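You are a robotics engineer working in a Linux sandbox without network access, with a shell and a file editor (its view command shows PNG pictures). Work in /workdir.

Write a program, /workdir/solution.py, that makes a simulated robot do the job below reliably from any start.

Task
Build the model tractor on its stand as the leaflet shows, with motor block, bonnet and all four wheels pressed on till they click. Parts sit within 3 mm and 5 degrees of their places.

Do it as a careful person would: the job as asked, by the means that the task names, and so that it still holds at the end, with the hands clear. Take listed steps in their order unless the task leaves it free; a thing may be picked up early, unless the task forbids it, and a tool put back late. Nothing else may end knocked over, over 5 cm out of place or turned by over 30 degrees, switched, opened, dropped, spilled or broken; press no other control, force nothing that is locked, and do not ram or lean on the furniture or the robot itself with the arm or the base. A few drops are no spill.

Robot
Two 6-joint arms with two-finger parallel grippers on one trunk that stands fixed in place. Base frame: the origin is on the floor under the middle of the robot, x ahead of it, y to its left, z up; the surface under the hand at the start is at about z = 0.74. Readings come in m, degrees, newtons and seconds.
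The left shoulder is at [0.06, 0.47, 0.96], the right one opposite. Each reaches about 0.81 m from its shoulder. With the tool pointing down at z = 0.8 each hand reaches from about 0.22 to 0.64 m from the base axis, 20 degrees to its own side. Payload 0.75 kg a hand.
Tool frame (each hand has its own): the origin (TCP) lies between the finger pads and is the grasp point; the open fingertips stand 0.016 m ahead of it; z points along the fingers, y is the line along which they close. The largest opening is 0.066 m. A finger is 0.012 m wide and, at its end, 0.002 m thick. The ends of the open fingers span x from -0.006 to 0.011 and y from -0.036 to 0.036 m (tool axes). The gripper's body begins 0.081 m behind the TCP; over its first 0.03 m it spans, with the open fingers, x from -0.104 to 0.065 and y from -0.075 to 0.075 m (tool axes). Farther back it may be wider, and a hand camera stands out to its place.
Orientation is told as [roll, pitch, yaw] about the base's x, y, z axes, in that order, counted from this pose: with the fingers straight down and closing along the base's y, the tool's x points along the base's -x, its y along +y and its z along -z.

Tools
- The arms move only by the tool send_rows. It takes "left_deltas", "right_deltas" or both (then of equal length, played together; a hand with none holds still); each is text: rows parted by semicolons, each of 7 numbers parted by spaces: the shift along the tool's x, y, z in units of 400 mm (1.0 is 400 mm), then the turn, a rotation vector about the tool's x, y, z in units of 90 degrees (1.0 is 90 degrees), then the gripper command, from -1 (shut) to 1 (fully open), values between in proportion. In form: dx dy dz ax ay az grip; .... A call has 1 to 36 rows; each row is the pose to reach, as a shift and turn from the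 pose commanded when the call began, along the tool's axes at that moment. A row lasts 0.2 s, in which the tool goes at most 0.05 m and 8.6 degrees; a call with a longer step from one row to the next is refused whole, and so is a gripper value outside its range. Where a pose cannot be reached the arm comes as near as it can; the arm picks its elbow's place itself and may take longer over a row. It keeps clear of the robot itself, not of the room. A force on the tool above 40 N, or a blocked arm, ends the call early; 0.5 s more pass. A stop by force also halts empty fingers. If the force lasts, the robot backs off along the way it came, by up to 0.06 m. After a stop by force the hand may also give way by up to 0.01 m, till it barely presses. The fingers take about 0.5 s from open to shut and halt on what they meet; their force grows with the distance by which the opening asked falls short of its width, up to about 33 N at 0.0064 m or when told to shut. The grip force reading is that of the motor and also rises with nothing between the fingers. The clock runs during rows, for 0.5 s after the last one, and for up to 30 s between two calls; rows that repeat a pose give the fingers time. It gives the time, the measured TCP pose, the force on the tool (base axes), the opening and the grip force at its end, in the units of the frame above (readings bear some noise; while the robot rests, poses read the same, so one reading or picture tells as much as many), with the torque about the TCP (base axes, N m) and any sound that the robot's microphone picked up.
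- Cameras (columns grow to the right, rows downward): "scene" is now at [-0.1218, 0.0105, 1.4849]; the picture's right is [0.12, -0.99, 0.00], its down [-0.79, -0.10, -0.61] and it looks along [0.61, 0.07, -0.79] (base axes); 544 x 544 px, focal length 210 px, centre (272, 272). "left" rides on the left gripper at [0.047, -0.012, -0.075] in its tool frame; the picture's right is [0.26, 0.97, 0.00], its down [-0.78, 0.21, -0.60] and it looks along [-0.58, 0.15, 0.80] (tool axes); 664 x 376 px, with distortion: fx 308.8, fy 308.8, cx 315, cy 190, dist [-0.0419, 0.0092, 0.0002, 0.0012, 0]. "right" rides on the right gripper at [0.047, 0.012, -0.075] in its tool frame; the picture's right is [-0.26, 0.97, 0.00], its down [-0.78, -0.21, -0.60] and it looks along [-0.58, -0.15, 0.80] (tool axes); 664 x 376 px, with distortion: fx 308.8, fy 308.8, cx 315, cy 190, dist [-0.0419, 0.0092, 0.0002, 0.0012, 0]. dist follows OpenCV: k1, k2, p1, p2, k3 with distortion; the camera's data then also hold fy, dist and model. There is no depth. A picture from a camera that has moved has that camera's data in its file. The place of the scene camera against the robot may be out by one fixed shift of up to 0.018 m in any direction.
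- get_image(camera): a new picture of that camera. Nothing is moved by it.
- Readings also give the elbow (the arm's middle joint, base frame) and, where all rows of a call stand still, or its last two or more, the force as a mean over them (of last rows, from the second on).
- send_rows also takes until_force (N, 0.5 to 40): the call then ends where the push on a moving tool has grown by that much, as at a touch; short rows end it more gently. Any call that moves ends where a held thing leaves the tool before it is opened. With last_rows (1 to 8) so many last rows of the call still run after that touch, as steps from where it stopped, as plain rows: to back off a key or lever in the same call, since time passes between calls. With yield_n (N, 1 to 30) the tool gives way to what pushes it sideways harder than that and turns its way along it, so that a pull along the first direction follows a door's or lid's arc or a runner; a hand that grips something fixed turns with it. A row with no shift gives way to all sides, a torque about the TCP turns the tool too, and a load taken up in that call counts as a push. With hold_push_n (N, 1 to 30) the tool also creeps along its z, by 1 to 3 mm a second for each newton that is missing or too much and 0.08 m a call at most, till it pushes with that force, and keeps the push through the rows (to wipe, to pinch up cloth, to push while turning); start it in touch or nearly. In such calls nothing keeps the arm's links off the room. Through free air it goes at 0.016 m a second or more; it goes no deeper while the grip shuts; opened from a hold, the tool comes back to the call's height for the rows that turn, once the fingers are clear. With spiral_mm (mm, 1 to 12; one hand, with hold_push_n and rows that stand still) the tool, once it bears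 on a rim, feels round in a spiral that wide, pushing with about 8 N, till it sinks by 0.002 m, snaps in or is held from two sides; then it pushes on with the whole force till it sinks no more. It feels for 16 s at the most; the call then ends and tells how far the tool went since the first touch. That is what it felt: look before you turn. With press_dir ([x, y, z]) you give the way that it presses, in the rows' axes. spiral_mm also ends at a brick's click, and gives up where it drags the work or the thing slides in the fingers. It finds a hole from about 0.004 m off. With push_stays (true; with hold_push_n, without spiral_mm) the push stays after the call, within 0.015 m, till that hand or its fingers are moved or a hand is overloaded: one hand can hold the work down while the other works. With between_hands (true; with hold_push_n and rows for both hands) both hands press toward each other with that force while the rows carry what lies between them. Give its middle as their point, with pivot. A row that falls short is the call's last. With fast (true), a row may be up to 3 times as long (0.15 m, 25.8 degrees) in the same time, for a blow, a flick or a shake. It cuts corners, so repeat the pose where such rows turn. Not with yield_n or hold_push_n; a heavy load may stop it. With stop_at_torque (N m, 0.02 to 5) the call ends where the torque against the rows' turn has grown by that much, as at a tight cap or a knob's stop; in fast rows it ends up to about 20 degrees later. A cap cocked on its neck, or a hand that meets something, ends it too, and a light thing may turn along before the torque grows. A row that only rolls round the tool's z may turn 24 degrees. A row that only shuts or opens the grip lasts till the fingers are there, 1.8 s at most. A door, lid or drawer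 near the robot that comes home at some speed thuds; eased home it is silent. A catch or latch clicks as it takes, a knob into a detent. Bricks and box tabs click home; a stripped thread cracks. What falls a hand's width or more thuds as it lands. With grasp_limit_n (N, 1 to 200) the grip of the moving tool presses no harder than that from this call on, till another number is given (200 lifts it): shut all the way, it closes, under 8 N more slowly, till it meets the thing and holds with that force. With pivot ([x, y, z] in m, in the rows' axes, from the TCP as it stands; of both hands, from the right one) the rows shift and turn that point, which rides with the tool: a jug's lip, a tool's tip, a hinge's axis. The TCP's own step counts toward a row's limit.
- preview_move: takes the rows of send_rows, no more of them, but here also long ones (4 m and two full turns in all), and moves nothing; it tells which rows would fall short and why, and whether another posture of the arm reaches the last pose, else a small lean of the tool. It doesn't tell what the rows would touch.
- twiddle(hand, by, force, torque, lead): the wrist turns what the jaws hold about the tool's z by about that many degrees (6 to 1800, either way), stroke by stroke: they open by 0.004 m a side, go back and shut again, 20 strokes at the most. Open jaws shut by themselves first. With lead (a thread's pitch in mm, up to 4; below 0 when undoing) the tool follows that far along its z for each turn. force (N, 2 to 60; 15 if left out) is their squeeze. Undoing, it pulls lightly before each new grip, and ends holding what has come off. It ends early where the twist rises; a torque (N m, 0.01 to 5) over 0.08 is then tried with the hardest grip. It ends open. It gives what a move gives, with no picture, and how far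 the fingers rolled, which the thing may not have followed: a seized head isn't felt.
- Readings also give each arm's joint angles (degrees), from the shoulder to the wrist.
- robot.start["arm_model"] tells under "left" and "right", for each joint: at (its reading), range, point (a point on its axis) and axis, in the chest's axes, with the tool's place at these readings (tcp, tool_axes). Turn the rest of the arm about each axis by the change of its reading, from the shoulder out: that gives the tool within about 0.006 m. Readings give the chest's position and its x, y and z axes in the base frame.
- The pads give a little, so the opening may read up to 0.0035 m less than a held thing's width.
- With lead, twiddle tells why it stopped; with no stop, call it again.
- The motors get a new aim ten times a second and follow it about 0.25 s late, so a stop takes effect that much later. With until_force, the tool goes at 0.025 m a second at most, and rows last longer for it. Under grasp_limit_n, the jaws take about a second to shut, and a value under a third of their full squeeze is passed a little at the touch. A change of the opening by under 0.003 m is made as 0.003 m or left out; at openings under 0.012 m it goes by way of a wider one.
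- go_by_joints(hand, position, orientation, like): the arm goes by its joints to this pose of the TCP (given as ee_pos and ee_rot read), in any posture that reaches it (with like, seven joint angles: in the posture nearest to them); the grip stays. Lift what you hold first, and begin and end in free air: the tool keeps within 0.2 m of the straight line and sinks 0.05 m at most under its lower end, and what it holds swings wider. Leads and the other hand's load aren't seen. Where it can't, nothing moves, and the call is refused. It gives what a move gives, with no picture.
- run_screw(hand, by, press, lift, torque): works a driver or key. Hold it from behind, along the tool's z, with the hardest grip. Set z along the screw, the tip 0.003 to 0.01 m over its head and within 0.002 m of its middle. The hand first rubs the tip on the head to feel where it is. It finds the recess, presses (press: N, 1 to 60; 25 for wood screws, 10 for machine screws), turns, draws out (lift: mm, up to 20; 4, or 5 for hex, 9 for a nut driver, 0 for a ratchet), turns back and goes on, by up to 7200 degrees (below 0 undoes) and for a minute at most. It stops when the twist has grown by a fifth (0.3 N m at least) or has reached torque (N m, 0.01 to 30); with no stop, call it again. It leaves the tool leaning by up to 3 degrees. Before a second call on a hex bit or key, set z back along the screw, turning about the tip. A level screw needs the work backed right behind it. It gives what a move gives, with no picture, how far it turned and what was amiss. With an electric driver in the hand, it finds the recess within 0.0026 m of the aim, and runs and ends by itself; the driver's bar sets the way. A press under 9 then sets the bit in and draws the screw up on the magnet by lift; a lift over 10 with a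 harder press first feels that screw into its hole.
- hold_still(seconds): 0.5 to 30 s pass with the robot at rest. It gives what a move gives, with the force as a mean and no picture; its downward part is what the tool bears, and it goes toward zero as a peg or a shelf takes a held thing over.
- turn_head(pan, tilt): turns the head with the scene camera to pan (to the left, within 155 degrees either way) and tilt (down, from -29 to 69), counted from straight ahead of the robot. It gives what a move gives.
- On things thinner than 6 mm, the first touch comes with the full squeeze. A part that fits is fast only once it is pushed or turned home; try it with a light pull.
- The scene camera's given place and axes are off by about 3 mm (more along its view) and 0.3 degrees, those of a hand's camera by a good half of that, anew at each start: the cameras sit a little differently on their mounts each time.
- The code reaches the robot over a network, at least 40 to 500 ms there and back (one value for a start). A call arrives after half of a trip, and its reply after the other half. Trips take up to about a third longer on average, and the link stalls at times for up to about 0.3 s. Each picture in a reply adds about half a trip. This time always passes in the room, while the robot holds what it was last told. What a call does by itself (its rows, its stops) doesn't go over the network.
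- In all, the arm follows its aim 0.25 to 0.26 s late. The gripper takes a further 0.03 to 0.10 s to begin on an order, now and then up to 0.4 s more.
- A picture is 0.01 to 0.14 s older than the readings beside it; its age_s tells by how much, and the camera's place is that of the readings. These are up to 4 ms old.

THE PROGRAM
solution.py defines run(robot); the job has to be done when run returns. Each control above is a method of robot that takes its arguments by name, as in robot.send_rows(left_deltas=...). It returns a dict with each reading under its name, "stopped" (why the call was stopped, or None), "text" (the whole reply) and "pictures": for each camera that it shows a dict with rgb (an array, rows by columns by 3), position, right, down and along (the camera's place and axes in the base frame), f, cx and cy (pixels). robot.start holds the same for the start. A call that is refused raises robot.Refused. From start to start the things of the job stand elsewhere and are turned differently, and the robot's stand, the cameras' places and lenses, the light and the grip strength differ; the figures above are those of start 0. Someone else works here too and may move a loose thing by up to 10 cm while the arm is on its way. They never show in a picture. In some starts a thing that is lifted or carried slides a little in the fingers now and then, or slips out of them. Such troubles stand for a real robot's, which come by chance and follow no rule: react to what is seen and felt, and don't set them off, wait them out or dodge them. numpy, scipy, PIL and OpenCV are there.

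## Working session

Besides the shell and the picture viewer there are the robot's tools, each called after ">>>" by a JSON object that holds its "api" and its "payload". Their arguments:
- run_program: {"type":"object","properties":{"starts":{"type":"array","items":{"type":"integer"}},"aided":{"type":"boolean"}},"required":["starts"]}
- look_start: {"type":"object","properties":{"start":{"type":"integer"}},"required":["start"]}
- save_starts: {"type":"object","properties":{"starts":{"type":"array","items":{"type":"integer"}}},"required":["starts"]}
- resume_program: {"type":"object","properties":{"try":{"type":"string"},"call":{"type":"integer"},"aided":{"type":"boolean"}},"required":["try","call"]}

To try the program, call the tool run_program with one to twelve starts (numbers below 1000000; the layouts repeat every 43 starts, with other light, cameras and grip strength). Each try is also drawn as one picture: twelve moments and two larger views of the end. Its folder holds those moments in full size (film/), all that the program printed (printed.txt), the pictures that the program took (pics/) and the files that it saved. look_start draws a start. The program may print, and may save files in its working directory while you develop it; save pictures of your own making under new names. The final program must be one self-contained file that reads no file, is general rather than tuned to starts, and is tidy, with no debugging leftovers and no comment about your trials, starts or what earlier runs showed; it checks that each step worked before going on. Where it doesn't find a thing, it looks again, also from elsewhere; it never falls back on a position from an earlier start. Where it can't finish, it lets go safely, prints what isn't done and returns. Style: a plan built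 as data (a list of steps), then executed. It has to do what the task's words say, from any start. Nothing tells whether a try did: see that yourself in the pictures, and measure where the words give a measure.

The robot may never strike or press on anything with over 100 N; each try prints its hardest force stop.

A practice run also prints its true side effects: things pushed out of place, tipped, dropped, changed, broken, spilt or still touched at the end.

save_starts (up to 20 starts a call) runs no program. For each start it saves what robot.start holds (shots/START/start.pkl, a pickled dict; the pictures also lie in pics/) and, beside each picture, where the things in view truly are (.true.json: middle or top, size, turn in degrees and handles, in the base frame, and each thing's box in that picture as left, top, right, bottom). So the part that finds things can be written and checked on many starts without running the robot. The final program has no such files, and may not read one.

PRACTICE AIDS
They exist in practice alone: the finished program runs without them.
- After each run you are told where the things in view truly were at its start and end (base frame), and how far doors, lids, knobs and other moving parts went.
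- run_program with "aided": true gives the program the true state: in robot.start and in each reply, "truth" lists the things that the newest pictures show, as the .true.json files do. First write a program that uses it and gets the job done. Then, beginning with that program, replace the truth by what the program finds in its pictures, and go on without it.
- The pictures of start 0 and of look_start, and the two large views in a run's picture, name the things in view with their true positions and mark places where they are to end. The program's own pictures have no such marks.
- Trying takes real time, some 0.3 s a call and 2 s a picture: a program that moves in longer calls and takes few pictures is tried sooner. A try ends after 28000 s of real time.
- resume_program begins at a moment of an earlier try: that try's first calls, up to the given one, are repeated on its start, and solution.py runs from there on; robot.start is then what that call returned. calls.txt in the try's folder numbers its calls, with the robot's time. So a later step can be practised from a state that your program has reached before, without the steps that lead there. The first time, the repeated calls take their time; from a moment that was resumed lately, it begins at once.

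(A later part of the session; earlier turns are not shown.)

```bash
cd /workdir && wc -l src/*.py dev/*.py | tail -60 && cat src/a_geom.py src/b_solids.py
```

```text
    10 dev/d6.py
    19 dev/det.py
    16 dev/e1.py
    26 dev/e2.py
    36 dev/e3.py
    34 dev/e4.py
    23 dev/f1.py
    17 dev/f2.py
    36 dev/f3.py
    22 dev/f4.py
    44 dev/f5.py
    33 dev/f6.py
    22 dev/f7.py
    12 dev/g1.py
    47 dev/g2.py
    11 dev/g3.py
    16 dev/h1.py
    18 dev/h2.py
     9 dev/h3.py
    61 dev/hooks.py
    82 dev/hooks2.py
     8 dev/k1.py
    21 dev/k2.py
    27 dev/k3.py
    19 dev/k4.py
     9 dev/k5.py
     7 dev/k6.py
    16 dev/k7.py
    92 dev/kin.py
     7 dev/lib.py
     9 dev/m1.py
    19 dev/m10.py
    22 dev/m11.py
    31 dev/m12.py
    21 dev/m13.py
    13 dev/m2.py
    16 dev/m3.py
    14 dev/m4.py
     9 dev/m5.py
    14 dev/m6.py
    14 dev/m7.py
     9 dev/m8.py
    23 dev/m9.py
    88 dev/models0.py
    12 dev/mont.py
    30 dev/ov.py
     5 dev/sh2.py
    13 dev/sheet.py
    12 dev/t1.py
    25 dev/t2.py
     8 dev/t3.py
     5 dev/t4.py
    16 dev/tab.py
    11 dev/tab2.py
    30 dev/x1.py
    36 dev/x2.py
    88 dev/x3.py
    26 dev/x4.py
     3 dev/x5.py
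  4115 total
"""Builds the model tractor on its stand. Lengths are in mm, poses are 4 x 4 matrices."""
import copy
import itertools
from contextlib import contextmanager, suppress
from dataclasses import dataclass, replace
from functools import cached_property, lru_cache

import cv2
import numpy as np
from scipy.spatial import ConvexHull
from scipy.spatial.transform import Rotation

# ---------------------------------------------------------------- geometry

X, Y, Z = np.eye(3)


def pose(rotation=np.eye(3), place=(0, 0, 0)):
    matrix = np.eye(4)
    matrix[:3, :3], matrix[:3, 3] = rotation, place
    return matrix


def shift(x=0.0, y=0.0, z=0.0):
    return pose(place=(x, y, z))


def exp_rot(vector):
    return cv2.Rodrigues(np.asarray(vector, float))[0]


def log_rot(rotation):
    return Rotation.from_matrix(rotation[:3, :3]).as_rotvec()


def turn(axis, degrees):
    return pose(exp_rot(np.asarray(axis, float) * np.radians(degrees)))


def inverse(matrix):
    return pose(matrix[:3, :3].T, -matrix[:3, :3].T @ matrix[:3, 3])


def apply(matrix, points):
    return np.asarray(points, float) @ matrix[:3, :3].T + matrix[:3, 3]


def unit(vectors):
    return vectors / np.maximum(np.linalg.norm(vectors, axis=-1, keepdims=True), 1e-9)


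def twist(vector):
    """The pose for a shift and a rotation vector, given as six numbers."""
    return pose(exp_rot(vector[3:6]), vector[:3])


def untwist(matrix):
    return np.r_[matrix[:3, 3], log_rot(matrix)]


def apart(a, b):
    """Distance and angle in degrees between two poses."""
    step = untwist(inverse(a) @ b)
    return np.linalg.norm(step[:3]), np.degrees(np.linalg.norm(step[3:]))


def squared_up(axes, place):
    u, _, v = np.linalg.svd(np.array(axes, float).T)
    return pose(u @ v, place)


def swing(a, b):
    """The shortest turn that takes direction a to direction b."""
    axis = np.cross(a, b)
    if np.linalg.norm(axis) < 1e-9:
        axis = np.cross(a, X if abs(a[0]) < 0.9 else Y) * 1e-6
    return pose(exp_rot(unit(axis) * np.arctan2(np.linalg.norm(np.cross(a, b)), np.dot(a, b))))


def angle(a, b):
    return np.degrees(np.arccos(np.clip(np.dot(unit(a), unit(b)), -1, 1)))


def heading(matrix):
    return np.degrees(np.arctan2(matrix[1, 0], matrix[0, 0]))


def wrap(degrees):
    return (degrees + 180) % 360 - 180


def adjoint(matrix):
    """Carries a twist from the axes of a pose into the axes in which that pose is given."""
    rotation = matrix[:3, :3]
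    return np.block([[rotation, np.cross(matrix[:3, 3], rotation.T).T], [np.zeros((3, 3)), rotation]])


def spread(mm, degrees):
    """The covariance of a twist; each of the two may be one number or three."""
    return np.diag(np.r_[np.broadcast_to(mm, 3), np.radians(np.broadcast_to(degrees, 3))] ** 2)


def moved(matrix, step):
    return shift(*step) @ matrix


def circle(radius, count, laps=1):
    """Points round the z axis."""
    phases = np.arange(count) * 2 * np.pi * laps / count
    return np.c_[np.cos(phases), np.sin(phases), np.zeros(count)] * np.reshape(radius, (-1, 1))
# ---------------------------------------------------------------- solid models


@dataclass
class Solid:
    """A convex body lofted through rings of corners and grown by a radius."""
    rings: np.ndarray
    colour: str
    radius: float = 0.0
    creased: bool = True

    def at(self, matrix):
        return Solid(apply(matrix, self.rings), self.colour, self.radius, self.creased)


def box(x0, x1, y0, y1, z0, z1, colour, radius=0.0):
    (x0, x1), (y0, y1), (z0, z1) = [(min(p) + radius, max(p) - radius) for p in ((x0, x1), (y0, y1), (z0, z1))]
    rings = [[(x0, y0, z), (x1, y0, z), (x1, y1, z), (x0, y1, z)] for z in (z0, z1)]
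    return Solid(np.array(rings, float), colour, radius, min(x1 - x0, y1 - y0, z1 - z0) + 2 * radius > 1.5)


def lathe(foot, axis, profile, colour, sides=14):
    """A round body about an axis through foot; profile lists (height, radius)."""
    around = np.arange(sides) * 2 * np.pi / sides
    grow = 2 / (1 + np.cos(np.pi / sides))
    rings = [np.c_[grow * r * np.cos(around), grow * r * np.sin(around), np.full(sides, h)] for h, r in profile]
    thick = abs(profile[-1][0] - profile[0][0]) > 1.5
    return Solid(np.array(rings), colour, 0.0, thick).at(shift(*foot) @ swing(Z, unit(np.array(axis, float))))


def rod(start, end, radius, colour):
    step = np.subtract(end, start).astype(float)
    solid = lathe(start, step, [(0, radius), (np.linalg.norm(step), radius)], colour, 10)
    solid.creased = False
    return solid


def prism(outline, y0, y1, colour, radius=0.0):
    """A convex outline in x and z, drawn out along y."""
    return Solid(np.array([[(x, y, z) for x, z in outline] for y in (y0, y1)], float), colour, radius)


def peg(x, y, z, radius=2.5, height=8.0, axis=Z):
    return lathe((x, y, z), axis, [(0, radius), (height - 2.5, radius), (height, radius * 0.55)], 'steel', 12)


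def spot(place, axis, radius, colour, sides=14):
    return lathe(place, axis, [(0, radius), (0.15, radius)], colour, sides)


class Model:
    """Solids made ready for ray casting and for finding their visible edges."""

    def __init__(self, solids):
        self.solids = solids
        self.planes, ends, sides, owner, count = [], [], [], [], 0
        for index, solid in enumerate(solids):
            rings = solid.rings
            levels, n = rings.shape[:2]
            following = np.roll(rings, -1, 1)
            bands = np.cross(following[1:] - rings[:-1], rings[1:] - following[:-1]).reshape(-1, 3)
            caps = np.cross(rings[[0, -1]], following[[0, -1]]).sum(1)
            normals = unit(np.vstack([bands, caps]))
            middles = np.vstack([(rings[:-1] + following[:-1] + rings[1:] + following[1:]).reshape(-1, 3) / 4,
                                 rings[[0, -1]].mean(1)])
            normals *= np.where(((middles - rings.mean((0, 1))) * normals).sum(1) < 0, -1, 1)[:, None]
            self.planes.append((normals, (normals * middles).sum(1) + solid.radius))
            corner = np.arange(levels * n).reshape(levels, n)
            face = np.vstack([np.full(n, len(bands)), corner[:-1], np.full(n, len(bands) + 1)])
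            ends.append(count + np.c_[np.r_[corner.ravel(), corner[:-1].ravel()],
                                      np.r_[np.roll(corner, -1, 1).ravel(), corner[1:].ravel()]])
            sides.append(normals[np.c_[np.r_[face[:-1].ravel(), corner[:-1].ravel()],
                                       np.r_[face[1:].ravel(), np.roll(corner[:-1], 1, 1).ravel()]]])
            owner.append(np.full(len(ends[-1]), index))
            count += levels * n
        self.corners = np.vstack([s.rings.reshape(-1, 3) for s in solids])
        self.ends, self.sides, self.owner = np.vstack(ends), np.vstack(sides), np.concatenate(owner)
        self.radii = np.array([s.radius for s in solids])
        self.colours = np.array([COLOUR_NAMES.index(s.colour) for s in solids])
        self.creased = (np.array([s.creased for s in solids])[self.owner]
                        & ((self.sides[:, 0] * self.sides[:, 1]).sum(1) < 0.5))
        self.middles = np.array([s.rings.mean((0, 1)) for s in solids])
        self.reaches = self.radii + [np.linalg.norm(s.rings - m, axis=2).max() for s, m in zip(solids, self.middles)]
        self.middle = (self.corners.min(0) + self.corners.max(0)) / 2
        self.reach = np.linalg.norm(self.corners - self.middle, axis=1).max()
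        sharp = np.flatnonzero(self.creased)
        for side in (0, 1):
            beside = (self.corners[self.ends[sharp]].mean(1) - self.sides[sharp, 1 - side] * 0.3
                      + self.sides[sharp, side] * (0.2 + self.radii[self.owner[sharp], None]))
            self.creased[sharp[self.distance(beside) < 0]] = False

    def cast(self, eye, rays, skip=None):
        """Depth, solid and surface normal where each unit ray first meets the model."""
        depth, hit, normal = np.full(len(rays), np.inf), np.full(len(rays), -1), np.zeros((len(rays), 3))
        offsets = self.middles - eye
        near = offsets @ rays.T > np.sqrt(np.maximum((offsets ** 2).sum(1) - self.reaches ** 2, 0))[:, None]
        near[(offsets ** 2).sum(1) < self.reaches ** 2] = True
        if skip is not None:
            near[skip, np.arange(len(rays))] = False
        for index in np.flatnonzero(near.any(1)):
            which = np.flatnonzero(near[index])
            normals, heights = self.planes[index]
            slope = normals @ rays[which].T + 1e-12
            reach = (heights - normals @ eye)[:, None] / slope
            entries = np.where(slope < 0, reach, -np.inf)
            enter = entries.max(0)
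            nearer = (enter < np.where(slope > 0, reach, np.inf).min(0)) & (enter > 0) & (enter < depth[which])
            which = which[nearer]
            depth[which], hit[which], normal[which] = enter[nearer], index, normals[entries[:, nearer].argmax(0)]
        return depth, hit, normal

    def edges(self, eye, spacing):
        """Points on the outlines and creases seen from eye, spacing radians apart, hidden or not."""
        a, b = self.corners[self.ends[:, 0]], self.corners[self.ends[:, 1]]
        sight = (a + b) / 2 - eye
        distance = np.linalg.norm(sight, axis=1)
        facing = np.einsum('eij,ej->ei', self.sides, sight) / distance[:, None]
        outline = (facing[:, 0] < 0) != (facing[:, 1] < 0)
        usable = outline | (self.creased & (facing.max(1) < -0.15))
        length = np.linalg.norm(np.cross(b - a, sight), axis=1) / distance ** 2 * usable
        total = np.cumsum(length)
        marks = np.arange(spacing / 2, total[-1], spacing)
        edge = np.searchsorted(total, marks)
        share = 1 - (total[edge] - marks) / length[edge]
        along = (b - a)[edge]
        points = a[edge] + along * share[:, None]
        bisector = unit(self.sides[edge].sum(1))
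        across = unit(np.cross(along, points - eye))
        across *= np.where((across * bisector).sum(1) < 0, -1, 1)[:, None]
        points += np.where(outline[edge, None], across, bisector) * self.radii[self.owner[edge], None]
        return points, across, outline[edge], edge, share

    def distance(self, points):
        """For each point about how far it lies outside the model (below zero inside)."""
        gaps = np.linalg.norm(points[:, None] - self.middles, axis=2) - self.reaches
        result = np.full(len(points), 15.0)
        for index in np.flatnonzero((gaps < 15).any(0)):
            which = np.flatnonzero(gaps[:, index] < 15)
            normals, heights = self.planes[index]
            result[which] = np.minimum(result[which], (points[which] @ normals.T - heights).max(1))
        return result

    @cached_property
    def main_colour(self):
        return np.bincount(self.colours, [ConvexHull(s.rings.reshape(-1, 3)).area for s in self.solids]).argmax()

    @cached_property
    def hull(self):
        ways = unit(np.array(list(itertools.product((-1, 0, 1), repeat=3)), float))
        return ConvexHull(np.vstack([(s.rings.reshape(-1, 1, 3) + ways * s.radius).reshape(-1, 3) for s in self.solids]))

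    @cached_property
    def extremes(self):
        return self.hull.points[self.hull.vertices]

    @cached_property
    def shell(self):
        """Points all over the model's surface."""
        a, b = self.corners[self.ends[:, 0]], self.corners[self.ends[:, 1]]
        a, b = (end + unit(self.sides.sum(1)) * self.radii[self.owner, None] for end in (a, b))
        edges = np.vstack([np.linspace(p, q, 2 + int(np.linalg.norm(q - p) / 2.5)) for p, q in zip(a, b)])
        axes = [np.arange(low + 1, high, 4.0) for low, high in zip(edges.min(0), edges.max(0))]
        grid = np.array(np.meshgrid(*axes)).reshape(3, -1).T
        points = np.vstack([edges[self.distance(edges) > -0.5], grid[abs(self.distance(grid) + 2) < 2]])
        return points[np.unique(np.rint(points / 2), axis=0, return_index=True)[1]]
```

```bash
cd /workdir && cat src/e_arms.py
```

```text
# ---------------------------------------------------------------- the arms


def about(axis, radians):
    c, s = np.cos(radians), np.sin(radians)
    return np.array([[[1, 0, 0], [0, c, -s], [0, s, c]], [[c, 0, s], [0, 1, 0], [-s, 0, c]],
                     [[c, -s, 0], [s, c, 0], [0, 0, 1]]][axis])


class Linkage:
    """An arm's geometry: waist, shoulder, elbow and a wrist of three joints. Angles are in radians."""
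    JOINTS = ((2, -1), (1, 1), (1, 1), (0, -1), (1, 1), (0, -1))
    DRIVEN = [0, 1, 3, 4, 5, 6]
    FLANGE = np.array([-Z, Y, X]).T
    BULK = Model(hand(40)[-4:]).corners

    def __init__(self, model, chest):
        points = apply(chest, np.array(model['point']) * 1000)
        tool = chest @ squared_up(model['tool_axes'], np.array(model['tcp']) * 1000)
        self.base = shift(*points[1])
        self.upper, self.fore, self.hand = np.linalg.norm(np.diff([*points[[1, 3, 5]], tool[:3, 3]], axis=0), axis=1)
        room = np.radians(np.array(model['range']) - np.array(model['at'])[:, None])[self.DRIVEN]
        axes = np.array(model['axis'])[self.DRIVEN] @ chest[:3, :3].T
        room *= np.sign((self.motion(self.angles(tool))[1][3:].T * axes).sum(1))[:, None]
        self.lowest, self.highest = np.sort(self.angles(tool)[:, None] + room).T

    @property
    def shoulder(self):
        return self.base[:3, 3]

    def tool(self, angles):
        return self.motion(angles)[0]

    def motion(self, angles):
        """The tool's pose, and how it shifts and turns in the base frame with each joint."""
        rotation, place, axes, pivots = self.base[:3, :3], self.shoulder, [], []
        for (axis, sign), value, length in zip(self.JOINTS, angles, (0, self.upper, self.fore, 0, 0, self.hand)):
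            axes.append(rotation[:, axis] * sign)
            pivots.append(place)
            rotation = rotation @ about(axis, sign * value)
            place = place + rotation[:, 0] * length
        return pose(rotation @ self.FLANGE, place), np.c_[np.cross(axes, place - pivots), axes].T

    def wrist(self, tool):
        return (tool[..., :3, 3] - self.hand * tool[..., :3, 2] - self.shoulder) @ self.base[:3, :3]

    def angles(self, tool):
        """The joint angles for one pose or for an array of poses."""
        x, y, z = np.moveaxis(self.wrist(tool), -1, 0)
        a, b = self.upper, self.fore
        bend = np.arccos(np.clip((x * x + y * y + z * z - a * a - b * b) / (2 * a * b), -1, 1))
        waist = np.arctan2(y, x)
        pitch = bend - np.arctan2(z, np.hypot(x, y)) - np.arctan2(b * np.sin(bend), a + b * np.cos(bend))
        cw, sw, cp, sp = np.cos(waist), np.sin(waist), np.cos(pitch), np.sin(pitch)
        forearm = np.stack([cw * cp, sw * cp, -sp, -sw, cw, 0 * cw, cw * sp, sw * sp, cp], -1).reshape(*x.shape, 3, 3)
        n = forearm @ self.base[:3, :3].T @ tool[..., :3, :3] @ self.FLANGE.T
        return np.stack([-waist, pitch - bend, bend, -np.arctan2(n[..., 1, 0], -n[..., 2, 0]),
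                         np.arccos(np.clip(n[..., 0, 0], -1, 1)), -np.arctan2(n[..., 0, 1], n[..., 0, 2])], -1)

    def spare(self, tool):
        """How far poses lie inside the arm's reach: in mm of stretch or from its platform, or in half degrees of a joint."""
        angles, stretch = self.angles(tool), np.linalg.norm(self.wrist(tool), axis=-1)
        joints = np.minimum(np.minimum(angles - self.lowest, self.highest - angles).min(-1) - 0.14, angles[..., 4] - 0.2)
        x, z = (tool[..., row, :3] @ self.BULK.T + tool[..., row, 3:] for row in (0, 2))
        platform = np.maximum(x - 190, z - 900).min(-1)
        return np.min([stretch - 200, self.upper + self.fore - 14 - stretch, np.degrees(joints) * 2, platform], axis=0)

    def reaches(self, tool):
        return self.spare(tool) > 0


# ---------------------------------------------------------------- what the robot believes


class Belief:
    """A Kalman filter over the arms' errors, the cameras' mounts and the poses of the things."""
    SIZE = 180

    def __init__(self):
        self.members = []
        self.covariance = np.zeros((self.SIZE, self.SIZE))

    def enrol(self, member, covariance):
        first = self.members[-1].slot.stop if self.members else 0
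        member.belief, member.slot = self, slice(first, first + len(covariance))
        self.members.append(member)
        self.covariance[member.slot, member.slot] = covariance

    def rewrite(self, slot, rows, noise):
        """Makes one member's error a linear function of all errors, plus fresh noise."""
        change = np.eye(self.SIZE)
        change[slot] = rows
        self.covariance = change @ self.covariance @ change.T
        self.covariance[slot, slot] += noise

    def relation(self, viewer, frame):
        """The pose of frame in viewer, its covariance and how it depends on all errors."""
        viewer_pose, viewer_rows = viewer.linearised() if viewer else (np.eye(4), np.zeros((6, self.SIZE)))
        frame_pose, frame_rows = frame.linearised()
        relative = inverse(viewer_pose) @ frame_pose
        rows = frame_rows - adjoint(inverse(relative)) @ viewer_rows
        return relative, rows @ self.covariance @ rows.T + spread(0.05, 0.03), rows

    def absorb(self, viewer, frame, fit):
        """Takes in a fit that was made against the relation of these two."""
        expected, prior, rows = self.relation(viewer, frame)
        gain = self.covariance @ rows.T @ np.linalg.inv(prior)
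        posterior = np.linalg.inv(np.linalg.inv(prior) + fit.information)
        self.covariance = self.covariance - gain @ (prior - posterior) @ gain.T
        self.covariance = (self.covariance + self.covariance.T) / 2
        corrections = gain @ untwist(inverse(expected) @ fit.in_camera)
        for member in self.members:
            member.correct(corrections[member.slot])

    def constrain(self, viewer, frame, jacobian, misses, spreads):
        """Takes in that some measures of the frame's pose in viewer should grow by misses."""
        expected, prior, _ = self.relation(viewer, frame)
        weighted = np.transpose(jacobian) / np.square(spreads)
        step = np.linalg.solve(np.linalg.inv(prior) + weighted @ jacobian, weighted @ misses)
        self.absorb(viewer, frame, Fit(expected @ twist(step), weighted @ jacobian, 1.0, 0))


class Frame:
    """An estimated pose that rides on a parent (an arm or another frame) or stands on the table."""

    def __init__(self, belief, parent, local, covariance):
        self.parent, self.local = parent, local
        belief.enrol(self, covariance)

    @property
    def pose(self):
        return self.parent.pose @ self.local if self.parent else self.local

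    def linearised(self):
        rows = np.zeros((6, Belief.SIZE))
        if self.parent:
            rows = adjoint(inverse(self.local)) @ self.parent.linearised()[1]
        rows[:, self.slot] += np.eye(6)
        return self.pose, rows

    def correct(self, step):
        self.local = self.local @ twist(step)

    def own(self, covariance, axes):
        """A covariance that is given in other axes, in the frame's own."""
        carry = adjoint(inverse(self.pose) @ axes)
        return carry @ covariance @ carry.T

    def loosen(self, covariance, axes):
        self.belief.covariance[self.slot, self.slot] += self.own(covariance, axes)

    def restart(self, parent, local, covariance, axes):
        self.parent, self.local = parent, local
        self.belief.rewrite(self.slot, 0, self.own(covariance, axes))

    def hand_to(self, parent):
        """The frame stays where it is and rides on another parent from now on."""
        where, rows = self.linearised()
        self.parent, self.local = parent, inverse(parent.pose) @ where if parent else where
        if parent:
            rows = rows - adjoint(inverse(self.local)) @ parent.linearised()[1]
        self.belief.rewrite(self.slot, rows, 0)


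# ---------------------------------------------------------------- the robot

WIDEST = 66.0


def read_tool(readings, name):
    rotation = Rotation.from_euler('xyz', readings[name + '_ee_rot'], degrees=True).as_matrix()
    return pose(rotation @ np.diag([-1.0, 1, -1]), np.array(readings[name + '_ee_pos']) * 1000)


@lru_cache(maxsize=None)
def finger_model(gap):
    return Model(fingers(gap))


@lru_cache(maxsize=None)
def hand_model(gap):
    return Model(hand(gap))


class Arm(Linkage):
    """One arm as it truly stands: its base is a little off, and its joint angles are the read ones plus a fixed
    offset and a wobble that changes with posture. Readings and commands count in the nominal linkage."""
    OFFSET = np.radians([1.0, 1.0, 1.0, 3.5, 3.5, 3.5])
    WOBBLE = np.radians([0.04, 0.08, 0.1, 0.18, 0.18, 0.18])
    BASE = np.r_[4.0, 2.5, 1.5, np.radians([0.3, 0.5, 0.1])]
    STIFFNESS = np.array([70.0, 260, 240, 50, 70, 9.5]) * 1000
    # By how much each joint trails its command: alone, and for each mm of the lever by which the hand weighs on it.
    DROOP = np.radians([[0, 0.23, -0.07, 0, 0, 0], [0, 0.0028, 0.00135, 0.007, 0.002, 0]])
    FRICTION = np.radians([[0.07, 0.09, 0.22, 0.13, 0.18, 0.16], [0, 0.0015, 0.0007, 0, 0, 0]])

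    def __init__(self, name, start, belief):
        geometry = start['arm_model'][name], squared_up(start['chest axes'], np.array(start['chest position']) * 1000)
        super().__init__(*geometry)
        self.nominal, self.name, self.side = Linkage(*geometry), name, np.sign(self.shoulder[1])
        self.aim, self.aim_exact = read_tool(start, name), False
        self.read, self.gap = self.nominal.angles(self.aim), start[name + '_finger_gap'] * 1000
        self.errors, self.sense, self.trim = np.zeros((2, 6)), np.zeros(6), np.zeros(6)
        self.opening, self.cast = WIDEST, np.array([1.03, 1.0, 0.96])
        belief.enrol(self, np.diag(np.r_[self.OFFSET, self.WOBBLE, self.BASE] ** 2))
        self.mount = inverse(self.aim) @ Picture(start['pictures'][name]).read_pose
        self.camera = Frame(belief, self, self.mount, spread(1.7, 0.18))

    @property
    def joints(self):
        return self.read + self.errors.sum(0)

    @property
    def pose(self):
        return self.tool(self.joints)

    def linearised(self):
        tool, jacobian = self.motion(self.joints)
        rows = np.zeros((6, Belief.SIZE))
        rows[:, self.slot] = np.c_[np.tile(np.kron(np.eye(2), tool[:3, :3].T) @ jacobian, 2), adjoint(inverse(tool) @ self.base)]
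        return tool, rows

    def correct(self, step):
        self.errors += step[:12].reshape(2, 6)
        self.base = self.base @ twist(step[12:])

    def update(self, tool):
        """Takes in a new reading of the tool's pose."""
        read = self.nominal.angles(tool)
        kept = np.exp(-abs(read - self.read).sum())
        wobble = slice(self.slot.start + 6, self.slot.start + 12)
        self.belief.rewrite(wobble, np.eye(Belief.SIZE)[wobble] * kept, np.diag(self.WOBBLE ** 2) * (1 - kept ** 2))
        self.errors[1] *= kept
        self.read = read

    def lag(self, joints):
        """How far the joints trail their commands in this posture, given the sense in which each last turned."""
        tool, jacobian = self.motion(joints)
        lever = jacobian[2] + np.cross(jacobian[3:].T, -120 * tool[:3, 2])[:, 2]
        return self.DROOP[0] + self.DROOP[1] * lever + self.sense * (self.FRICTION[0] + self.FRICTION[1] * abs(lever))

    def orders_for(self, path):
        """The joint angles to command for a path. A first order takes up the slack of joints that turn round."""
        orders = []
        for before, joints in zip([self.joints] + path, path):
            turning, lag = np.clip((joints - before) / 0.008, -1, 1), self.lag(before)
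            self.sense = self.sense + abs(turning) * (np.sign(turning) - self.sense)
            slack = self.lag(before) - lag
            if not orders and abs(slack).max() > 0.005:
                orders.append(self.read + lag + self.trim + 0.8 * slack)
            orders.append(joints - self.errors.sum(0) + self.lag(joints) + self.trim)
        return orders

    def anchor(self):
        """Takes the present command as the one that holds the arm, free of contact, where it is."""
        self.trim = self.nominal.angles(self.aim) - self.read - self.lag(self.joints)

    def point_motion(self, point):
        """How a point in the tool shifts, and how the tool turns, with each joint."""
        tool, jacobian = self.motion(self.joints)
        return jacobian[:3] + np.cross(jacobian[3:].T, tool[:3, :3] @ point).T, jacobian[3:]

    def sag(self, force, point):
        """How far the soft joints must be commanded beyond their place to push with this force at a point in the tool."""
        return self.point_motion(point)[0].T @ force / self.STIFFNESS

    def sway(self, step, point, way):
        """Steps of waist and wrist, which stick least, that shift a point in the tool across the way."""
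        shifts, turns = self.point_motion(point)
        across = np.eye(3) - np.outer(way, way)
        system = np.vstack([across @ shifts, 0.3 * way @ shifts, 25 * turns, np.diag([10.0, 500, 500, 4, 4, 4])])
        return np.linalg.lstsq(system, np.r_[across @ step, np.zeros(10)], rcond=None)[0]

    def lose_aim(self, trailing=True):
        self.aim, self.aim_exact = self.nominal.tool(self.read + trailing * self.lag(self.joints)), False

    def rows(self, aims):
        steps = [untwist(inverse(self.aim) @ aim) / ([400] * 3 + [np.pi / 2] * 3) for aim in aims]
        return '; '.join(' '.join(f'{value:.6f}' for value in (*step, self.opening / WIDEST * 2 - 1)) for step in steps)

    def aims_through(self, orders, pace):
        """Commanded poses, one a row, along a path in joint space; pace is the longest step in mm.
        A quick motion waits a row at each corner, so as not to cut it."""
        aims, before = [], self.nominal.angles(self.aim)
        for order in orders:
            samples = [self.nominal.tool(joints) for joints in np.linspace(before, order, 5)]
            mm, degrees = 4 * np.max([apart(a, b) for a, b in zip(samples, samples[1:])], axis=0)
            count = max(1, int(np.ceil(max(mm / pace, degrees / 7.5, abs(order - before).max() / 0.2))))
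            aims += [self.nominal.tool(joints) for joints in np.linspace(before, order, count + 1)[1:]]
            aims += aims[-1:] * int(mm / count > 14)
            before = order
        return aims


class Rig:
    """The robot's controls, with the book-keeping that they need."""

    def __init__(self, robot):
        self.robot, self.belief, self.clicks = robot, Belief(), 0
        self.arms = self.left, self.right = [Arm(name, robot.start, self.belief) for name in ('left', 'right')]

    def other(self, arm):
        return self.right if arm is self.left else self.left

    def note(self, reply):
        for arm in self.arms:
            arm.update(read_tool(reply, arm.name))
            arm.gap = reply[arm.name + '_finger_gap'] * 1000
        self.clicks += 'snap' in reply['text'] or 'click' in reply['text']
        return reply['stopped'] or ('out of reach' if 'out of reach' in reply['text'] else '')

    def play(self, arm, aims):
        """Sends commanded poses, one a row. True if the motion was stopped."""
        for first in range(0, len(aims), 36):
            piece = aims[first:first + 36]
            stopped = self.note(self.robot.send_rows(**{arm.name + '_deltas': arm.rows(piece)}))
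            if stopped:
                arm.lose_aim('now the measured one' not in stopped)
                return True
            arm.aim = piece[-1]
        return False

    def command(self, arm, orders, pace):
        aims = arm.aims_through(orders, pace)
        return self.play(arm, aims + aims[-1:])

    def grip(self, arm, opening):
        arm.opening = min(opening, WIDEST)
        self.play(arm, [arm.aim])

    def resync(self, arm):
        """At first and after a stop the commanded pose is known only roughly; an absolute move in free air makes it exact."""
        if not arm.aim_exact:
            angles = Rotation.from_matrix(arm.aim[:3, :3] @ np.diag([-1.0, 1, -1])).as_euler('xyz', degrees=True)
            with suppress(self.robot.Refused):
                reply = self.robot.go_by_joints(hand=arm.name, position=list(arm.aim[:3, 3] / 1000), orientation=list(angles))
                arm.aim_exact = not self.note(reply)

    def picture(self, arm):
        picture = Picture(self.robot.get_image(camera=arm.name)['pictures'][arm.name])
        arm.update(picture.read_pose @ inverse(arm.mount))
        return self.develop(arm, picture)

    def develop(self, arm, picture):
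        """Gives a picture its pose, the fingers' place in it and the table's white."""
        picture.pose = arm.camera.pose
        picture.block(finger_model(round(arm.gap, 1)), arm.pose)
        picture.block(hand_model(round(self.other(arm).gap)), self.other(arm).pose)
        grid = picture.grid(6).reshape(-1, 2)
        x, y, _ = picture.ground(grid).T
        column, row = grid[picture.shows(grid) & (x > 260) & (x < 660) & (abs(y) < 480)].T
        if len(row) > 50:
            rgb = cv2.blur(picture.rgb, (3, 3))[row, column]
            red = rgb[:, 0] / arm.cast[0]
            picture.white = (arm.cast * np.percentile(red[red > 0.5 * np.percentile(red, 93)], 60)).astype(np.float32)
            bright, red_over_green, green_over_blue = picture.tones(rgb).T
            table = rgb[(bright > -0.25) & (abs(red_over_green) < 0.08) & (abs(green_over_blue) < 0.1) & (rgb.max(1) < 250)]
            if len(table) > 100:
                arm.cast += (np.median(table / table[:, 1:2], axis=0) - arm.cast) * len(table) / (len(table) + 1000)
        picture.restore_red()
        return picture
```

```bash
cd /workdir && cat src/f_kit.py src/g_space.py src/h_ways.py
```

```text
# ---------------------------------------------------------------- the parts and how they can be held


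FINGERTIP = np.array([3.0, 0, 16.4])
PAD = FINGERTIP - list(itertools.product((-3, 0, 3), [0], range(3, 13)))


@dataclass(eq=False)
class Grasp:
    """The tool's pose in the part's axes, the width that the fingers meet, and how much is to be said against it."""
    tool: np.ndarray
    width: float
    cost: float


@dataclass(eq=False)
class Kind:
    """grips: (middle, closing axis, width, cost). turns: how many turns about its z leave the part looking the same."""
    name: str
    model: Model
    grips: list
    turns: int = 1
    travel: float = 8.0
    clicks: bool = False

    @cached_property
    def likenesses(self):
        return np.array([turn(Z, 360 * count / self.turns) for count in range(self.turns)])

    @cached_property
    def grasps(self):
        grasps, shell = [], self.model.shell
        for (middle, axis, width, cost), side, degrees, (depth, shallow) in itertools.product(
                self.grips, SIDES, range(0, 360, 15), ((5.0, 0), (0.0, 5), (-5.0, 15))):
            along = apply(turn(axis, degrees), X if axis is Z else Z)
            tool = pose(np.array([np.cross(side * axis, along), side * axis, along]).T, middle) @ shift(*Z * depth - FINGERTIP)
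            if max(self.model.distance(apply(tool, PAD + Y * pad * width / 2)).min() for pad in SIDES) > 2.3:
                continue
            body, closed, opened = apply(inverse(tool), shell), hand_model(width), hand_model(min(WIDEST, width + 8))
            if all(closed.distance(body + X * aside).min() > -1.2 for aside in (2, -2)) and all(
                    opened.distance(body + Z * back).min() > 1.5 for back in (10, 22)):
                grasps.append(Grasp(tool, width, cost + shallow))
        return grasps

    @cached_property
    def sockets(self):
        return [middle for solid, middle in zip(self.model.solids, self.model.middles) if middle[2] < 0 and solid.colour == 'black']

    @cached_property
    def centre_of_mass(self):
        axes = [np.linspace(low, high, 25) for low, high in zip(self.model.extremes.min(0), self.model.extremes.max(0))]
        grid = np.array(np.meshgrid(*axes)).reshape(3, -1).T
        return grid[self.model.distance(grid) < 0].mean(0)

    @cached_property
    def rests(self):
        """The turns in which the part can lie on a table, each with the angle by which it may be tipped."""
        ways = unit(np.array([[np.cos(t), np.sin(t)] for t in np.radians(np.arange(0, 360, 5))]))
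        rests = []
        for down in np.vstack([np.eye(3), -np.eye(3), self.model.hull.equations[:, :3]]):
            lying = swing(down, -Z)
            points = apply(lying, self.model.extremes - self.centre_of_mass)
            rise = points[:, 2] - points[:, 2].min()
            margin = (points[rise < 0.4, :2] @ ways.T).max(0).min()
            rests.append((lying, np.degrees(np.arctan2(margin, -points[:, 2].min()))))
        distinct = []
        for lying, tipping in sorted(rests, key=lambda rest: -rest[1] - 3 * (abs(rest[0][2, :3]).max() > 0.9999)):
            if tipping > 4.5 and all(angle(lying[2, :3], (known @ like)[2, :3]) > 25
                                   for known, _ in distinct for like in self.likenesses):
                distinct.append((lying, tipping))
        return distinct

    @cached_property
    def flips(self):
        """The turns about its middle after which the part fills much the same space and may be mistaken for itself."""
        body = self.model.shell[::5]
        turns = [shift(*self.centre_of_mass) @ pose(turned) @ shift(*-self.centre_of_mass)
                 for turned in Rotation.create_group('O').as_matrix()]
        return self.unlike([flip for flip in turns if np.mean(self.model.distance(apply(flip, body)) > 3) < 0.25], 10)

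    def alike(self, where, others, degrees):
        """Whether the part at this pose is turned much as at another one, or at one of several."""
        traces = np.einsum('aij,bij->ab', (where @ self.likenesses)[:, :3, :3], np.reshape(others, (-1, 4, 4))[:, :3, :3])
        return traces.max(initial=-1) >= 1 + 2 * np.cos(np.radians(degrees))

    def unlike(self, poses, degrees):
        """Leaves out each pose that is turned like an earlier one."""
        kept = []
        for where in poses:
            if not self.alike(where, kept, degrees):
                kept.append(where)
        return kept

    def standing(self, turned, x, y, floor):
        """The pose with that turn in which the part's middle is over x, y and it touches the floor."""
        middle = apply(turned, self.model.middle)
        return shift(x - middle[0], y - middle[1], floor - apply(turned, self.model.extremes)[:, 2].min()) @ turned


ROUND = 24

CHASSIS = Kind('chassis', Model(chassis()), [((-19, 0, 72), Y, 30, 0), ((14, 0, 60), Y, 26, 0)])
MOTOR = Kind('motor block', Model(motor()), [((2, 0, 15), Y, 27, 0), ((0, 0, 14), X, 58, 15), ((0, 0, 15), Z, 30, 0)], clicks=True)
GRILLE = Kind('grille', Model(grille()), [((0, 0, 24), X, 16, 0), ((0, 0, 15), X, 16, 3), ((-4, 0, 12), Y, 30, 10), ((0, 0, 15), Z, 30, 0)])
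DASH = Kind('dash', Model(dash()), [((0, 0, 19), Y, 30, 0), ((0, 0, 18), X, 20, 3)])
BONNET = Kind('bonnet', Model(bonnet()), [((-5, 0, 7), Y, 33, 0), ((0, 0, 7), Z, 14, 0)], clicks=True)
REAR_WHEEL = Kind('rear wheel', Model(rear_wheel()), [((29, 0, 10.5), Z, 21, 0)], ROUND, 16.5, True)
FRONT_WHEEL = Kind('front wheel', Model(front_wheel()), [((0, 0, 6.5), Y, 48, 0), ((14, 0, 6.5), Z, 13, 10)], ROUND, 9.6, True)
BALLAST = Kind('ballast', Model(ballast()), [((0, 0, 11), Y, 34, 0), ((4, 0, 11), Y, 34, 6), ((0, 0, 11), X, 18, 0), ((0, 0, 9), Z, 18, 0)], 2)
SEAT = Kind('seat', Model(seat()), [((-2, 0, 16), Y, 30, 0), ((0, 0, 14), X, 27, 20)])
MUDGUARD = Kind('mudguard', Model(mudguard()), [((0, -2, 10), X, 28, 0), ((0, 16, 26), X, 56, 15), ((0, 16, 32), Y, 18, 15)])
ROLL_BAR = Kind('roll bar', Model(roll_bar()), [((0, 0, 58), Y, 49, 0), ((0, 0, 6), Y, 38, 0), ((0, 0, 6), X, 10, 0)], 2)
STEERING_WHEEL = Kind('steering wheel', Model(steering_wheel()), [((0, 0, 15), Y, 33, 0)], ROUND)
AIR_CLEANER = Kind('air cleaner', Model(air_cleaner()), [((0, 0, 17), Y, 16, 0)], ROUND)
EXHAUST = Kind('exhaust', Model(exhaust()), [((0, 0, 20), Y, 12, 0)], ROUND)
WHEELS = REAR_WHEEL, FRONT_WHEEL
EASIEST_FIRST = [REAR_WHEEL, FRONT_WHEEL, BONNET, MUDGUARD, DASH, BALLAST, AIR_CLEANER, SEAT, MOTOR, ROLL_BAR, STEERING_WHEEL,
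                 GRILLE, EXHAUST]


class Thing(Frame):
    """The chassis or one part. place: where on the chassis it has been fitted. source: where it was picked up."""

    def __init__(self, belief, kind):
        super().__init__(belief, None, np.eye(4), spread(1, 1))
        self.kind, self.model, self.found = kind, kind.model, False
        self.place = self.source = None
        self.held_gap, self.failures = 0.0, 0

    @property
    def middle(self):
        return apply(self.pose, self.model.middle)

    @property
    def grasp(self):
        """How the hand holds the thing at present."""
        return Grasp(inverse(self.local), round(self.held_gap + 1), 0.0)

    @property
    def level(self):
        """The base's axes at the thing's middle."""
        return shift(*self.middle)


# ---------------------------------------------------------------- free space

DOWN = pose(np.diag([-1.0, 1, -1]))
CELL = 3.0
CELLS = np.dstack(np.meshgrid(np.arange(160, 760, CELL), np.arange(-540, 540, CELL), indexing='ij'))


def cell_of(points):
    index = np.clip(np.rint((points[..., :2] - CELLS[0, 0]) / CELL), 0, np.array(CELLS.shape[:2]) - 1).astype(int)
    return index[..., 0], index[..., 1]


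def pointing(azimuth, lean=0.0, roll=0.0):
    """The tool's turn: down, leaning toward the azimuth, then rolled about its own z."""
    return turn(Z, azimuth) @ turn(Y, -lean) @ DOWN @ turn(Z, roll)


def bearing(arm, point):
    return np.degrees(np.arctan2(*(point - arm.shoulder)[1::-1]))


class Space:
    """What a hand and its load must keep clear of: a cloud of points, a height for each cell and a far limit."""

    def __init__(self, clouds, floor, far):
        self.points, self.floor, self.far = np.vstack([np.zeros((0, 3))] + clouds), floor, far

    def room(self, model, where):
        """How far the model is from touching anything, up to 15 mm."""
        corners = apply(where, model.corners)
        low, high = corners.min(0) - 15, corners.max(0) + 15
        near = self.points[((self.points > low) & (self.points < high)).all(1)]
        beyond = np.maximum(self.far - corners[:, 0] + 0.58 * (corners[:, 2] - TABLE), corners[:, 2] - 1080)
        return min(model.distance(apply(inverse(where), near)).min(initial=15), beyond.min(),
                   (corners[:, 2] - self.floor[cell_of(corners)]).min())

    def route(self, arm, goal, bodies):
        """Joint angles that lead to the goal, over the things if need be. bodies: (model, pose in the tool)."""
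        def room(tool):
            return min(self.room(model, tool @ offset) for model, offset in bodies)

        def raised(tool, height):
            for inward in (0, 20, 45, 80):
                above = moved(tool, Z * max(0, height - tool[2, 3]) + unit((arm.shoulder - tool[:3, 3]) * [1, 1, 0]) * inward)
                if arm.reaches(above):
                    return above
            return tool

        start = arm.pose
        ends = room(start), room(goal)
        low = min(start[2, 3], goal[2, 3])
        best = -np.inf, None
        for height in (low, max(start[2, 3], goal[2, 3], low + 40), 910, 960, 1010, 1060):
            corners = [arm.joints] + [arm.angles(tool) for tool in (raised(start, height), raised(goal, height), goal)]
            spare = np.inf
            for a, b in zip(corners, corners[1:]):
                for joints in np.linspace(a, b, 2 + int(abs(b - a).max() / 0.06))[1:]:
                    tool = arm.tool(joints)
                    wanted = min(12, *(end - 1 + 0.1 * apart(tool, at)[0] for end, at in zip(ends, (start, goal))))
                    spare = min(spare, room(tool) - wanted)
                    if spare < best[0]:
                        break
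            best = max(best, (spare, corners[1:]), key=lambda option: option[0])
            if spare >= 0:
                break
        return best[1] if best[0] > -4 else None


# ---------------------------------------------------------------- choosing how to take a part to its place

REGRASP = 45.0


def strain(arm, tools, upright=0.006):
    """What is to be said against each of these tool poses; infinite where the arm cannot work there."""
    lean = np.degrees(np.arccos(np.clip(-tools[..., 2, 2], -1, 1)))
    spare = np.min([arm.spare(near) for near in (tools, tools @ shift(z=-30), shift(z=30) @ tools)], axis=0)
    return np.where((spare > 0) & (lean < 76), upright * lean ** 2 + 0.5 * np.clip(20 - spare, 0, None), np.inf)


@dataclass
class Hold:
    """An arm's tool pose on a part that stands at some pose."""
    cost: float
    arm: Arm = None
    where: np.ndarray = None
    tool: np.ndarray = None
    width: float = 0.0


NO_HOLD = Hold(np.inf)


class Planner:
    """Finds the cheapest chain of grasps, with stops on the table between them if need be."""

    def __init__(self, arms, kind, goal, stops, space):
        """goal: the pose at which the part is to end. stops: gives (pose, cost) for places to set it down."""
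        self.arms, self.kind, self.goal, self.space, self.find_stops = arms, kind, goal, space, stops
        self.rooms = {}
        self.tools = np.array([grasp.tool for grasp in kind.grasps])
        self.costs = np.array([grasp.cost for grasp in kind.grasps])
        self.finish = np.array([[self.to_goal(arm, grasp).cost for grasp in kind.grasps] for arm in arms])

    def hold(self, arm, where, grasp, fitting=False):
        """The best way to have this grasp on the part at this pose."""
        wheres = where @ self.kind.likenesses
        costs = strain(arm, wheres @ grasp.tool, 0.03 if fitting else 0.006)
        hand = hand_model(min(WIDEST, grasp.width + (4 if fitting else 8)))
        for index in np.argsort(costs)[:min(6, (costs < 130).sum())]:
            tool, room = wheres[index] @ grasp.tool, 15.0
            for near in (tool, tool @ shift(z=-22), moved(tool, where[:3, 2] * 14 if fitting else Z * 14)):
                room = room if room < 0.5 else min(room, self.room(hand, near))
            if room >= 0.5:
                return Hold(costs[index] + 4 * max(0, 4 - room), arm, wheres[index], tool, grasp.width)
        return NO_HOLD

    def room(self, hand, tool):
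        key = hand, tool.tobytes()
        if key not in self.rooms:
            self.rooms[key] = self.space.room(hand, tool)
        return self.rooms[key]

    def to_goal(self, arm, grasp):
        return self.hold(arm, self.goal, grasp, True)

    def rough(self, where):
        """For each arm and grasp, the cost at this pose with only the table in the way."""
        tools = (where @ self.kind.likenesses)[:, None] @ self.tools
        floor = apply(where, self.kind.model.extremes)[:, 2].min()
        usable = tools[..., 2, 2] < -0.3
        for index, grasp in enumerate(self.kind.grasps):
            lowest = (tools[:, index, 2, :3] @ hand_model(min(WIDEST, grasp.width + 8)).extremes.T).min(1)
            usable[:, index] &= lowest + tools[:, index, 2, 3] > floor + 1.5
        costs = np.full((len(self.arms), *usable.shape), np.inf, np.float32)
        costs[:, usable] = [strain(arm, tools[usable]) for arm in self.arms]
        return costs.min(1)

    @cached_property
    def stops(self):
        """The poses for a stop, what each grasp costs at each, and what it costs to go on from each."""
        wheres, extra = zip(*self.find_stops())
        costs = np.array([self.rough(where) for where in wheres])
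        onward = self.finish
        for _ in range(3):
            values = (costs + self.costs + onward).min((1, 2)) + extra + REGRASP
            onward = np.minimum(self.finish, (costs + values[:, None, None]).min(0))
        return wheres, values, onward

    def cheapest_pick(self, where, onward):
        bounds = self.rough(where) + self.costs + onward
        best = NO_HOLD
        for flat in np.argsort(bounds, axis=None):
            side, index = np.unravel_index(flat, bounds.shape)
            if bounds[side, index] >= best.cost:
                break
            hold = self.hold(self.arms[side], where, self.kind.grasps[index])
            if hold.cost + self.costs[index] + onward[side, index] < best.cost:
                best = replace(hold, cost=hold.cost + self.costs[index] + onward[side, index])
        return best

    def pick(self, where):
        direct = self.cheapest_pick(where, self.finish)
        return direct if direct.cost < 1.4 * REGRASP else self.cheapest_pick(where, self.stops[2])

    def stop(self, arm, grasp):
        """Where best to set down a part that is held by this grasp."""
        wheres, values, onward = self.stops
        bounds = values + strain(arm, np.array(wheres)[:, None] @ self.kind.likenesses @ grasp.tool).min(1)
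        best = NO_HOLD
        for index in np.argsort(bounds)[:200]:
            if bounds[index] >= best.cost - 10:
                break
            hold = self.hold(arm, wheres[index], grasp)
            if hold.cost < np.inf:
                cost = hold.cost + max(values[index], self.cheapest_pick(hold.where, onward).cost + REGRASP)
                best = replace(hold, cost=cost) if cost < best.cost else best
        return best
```

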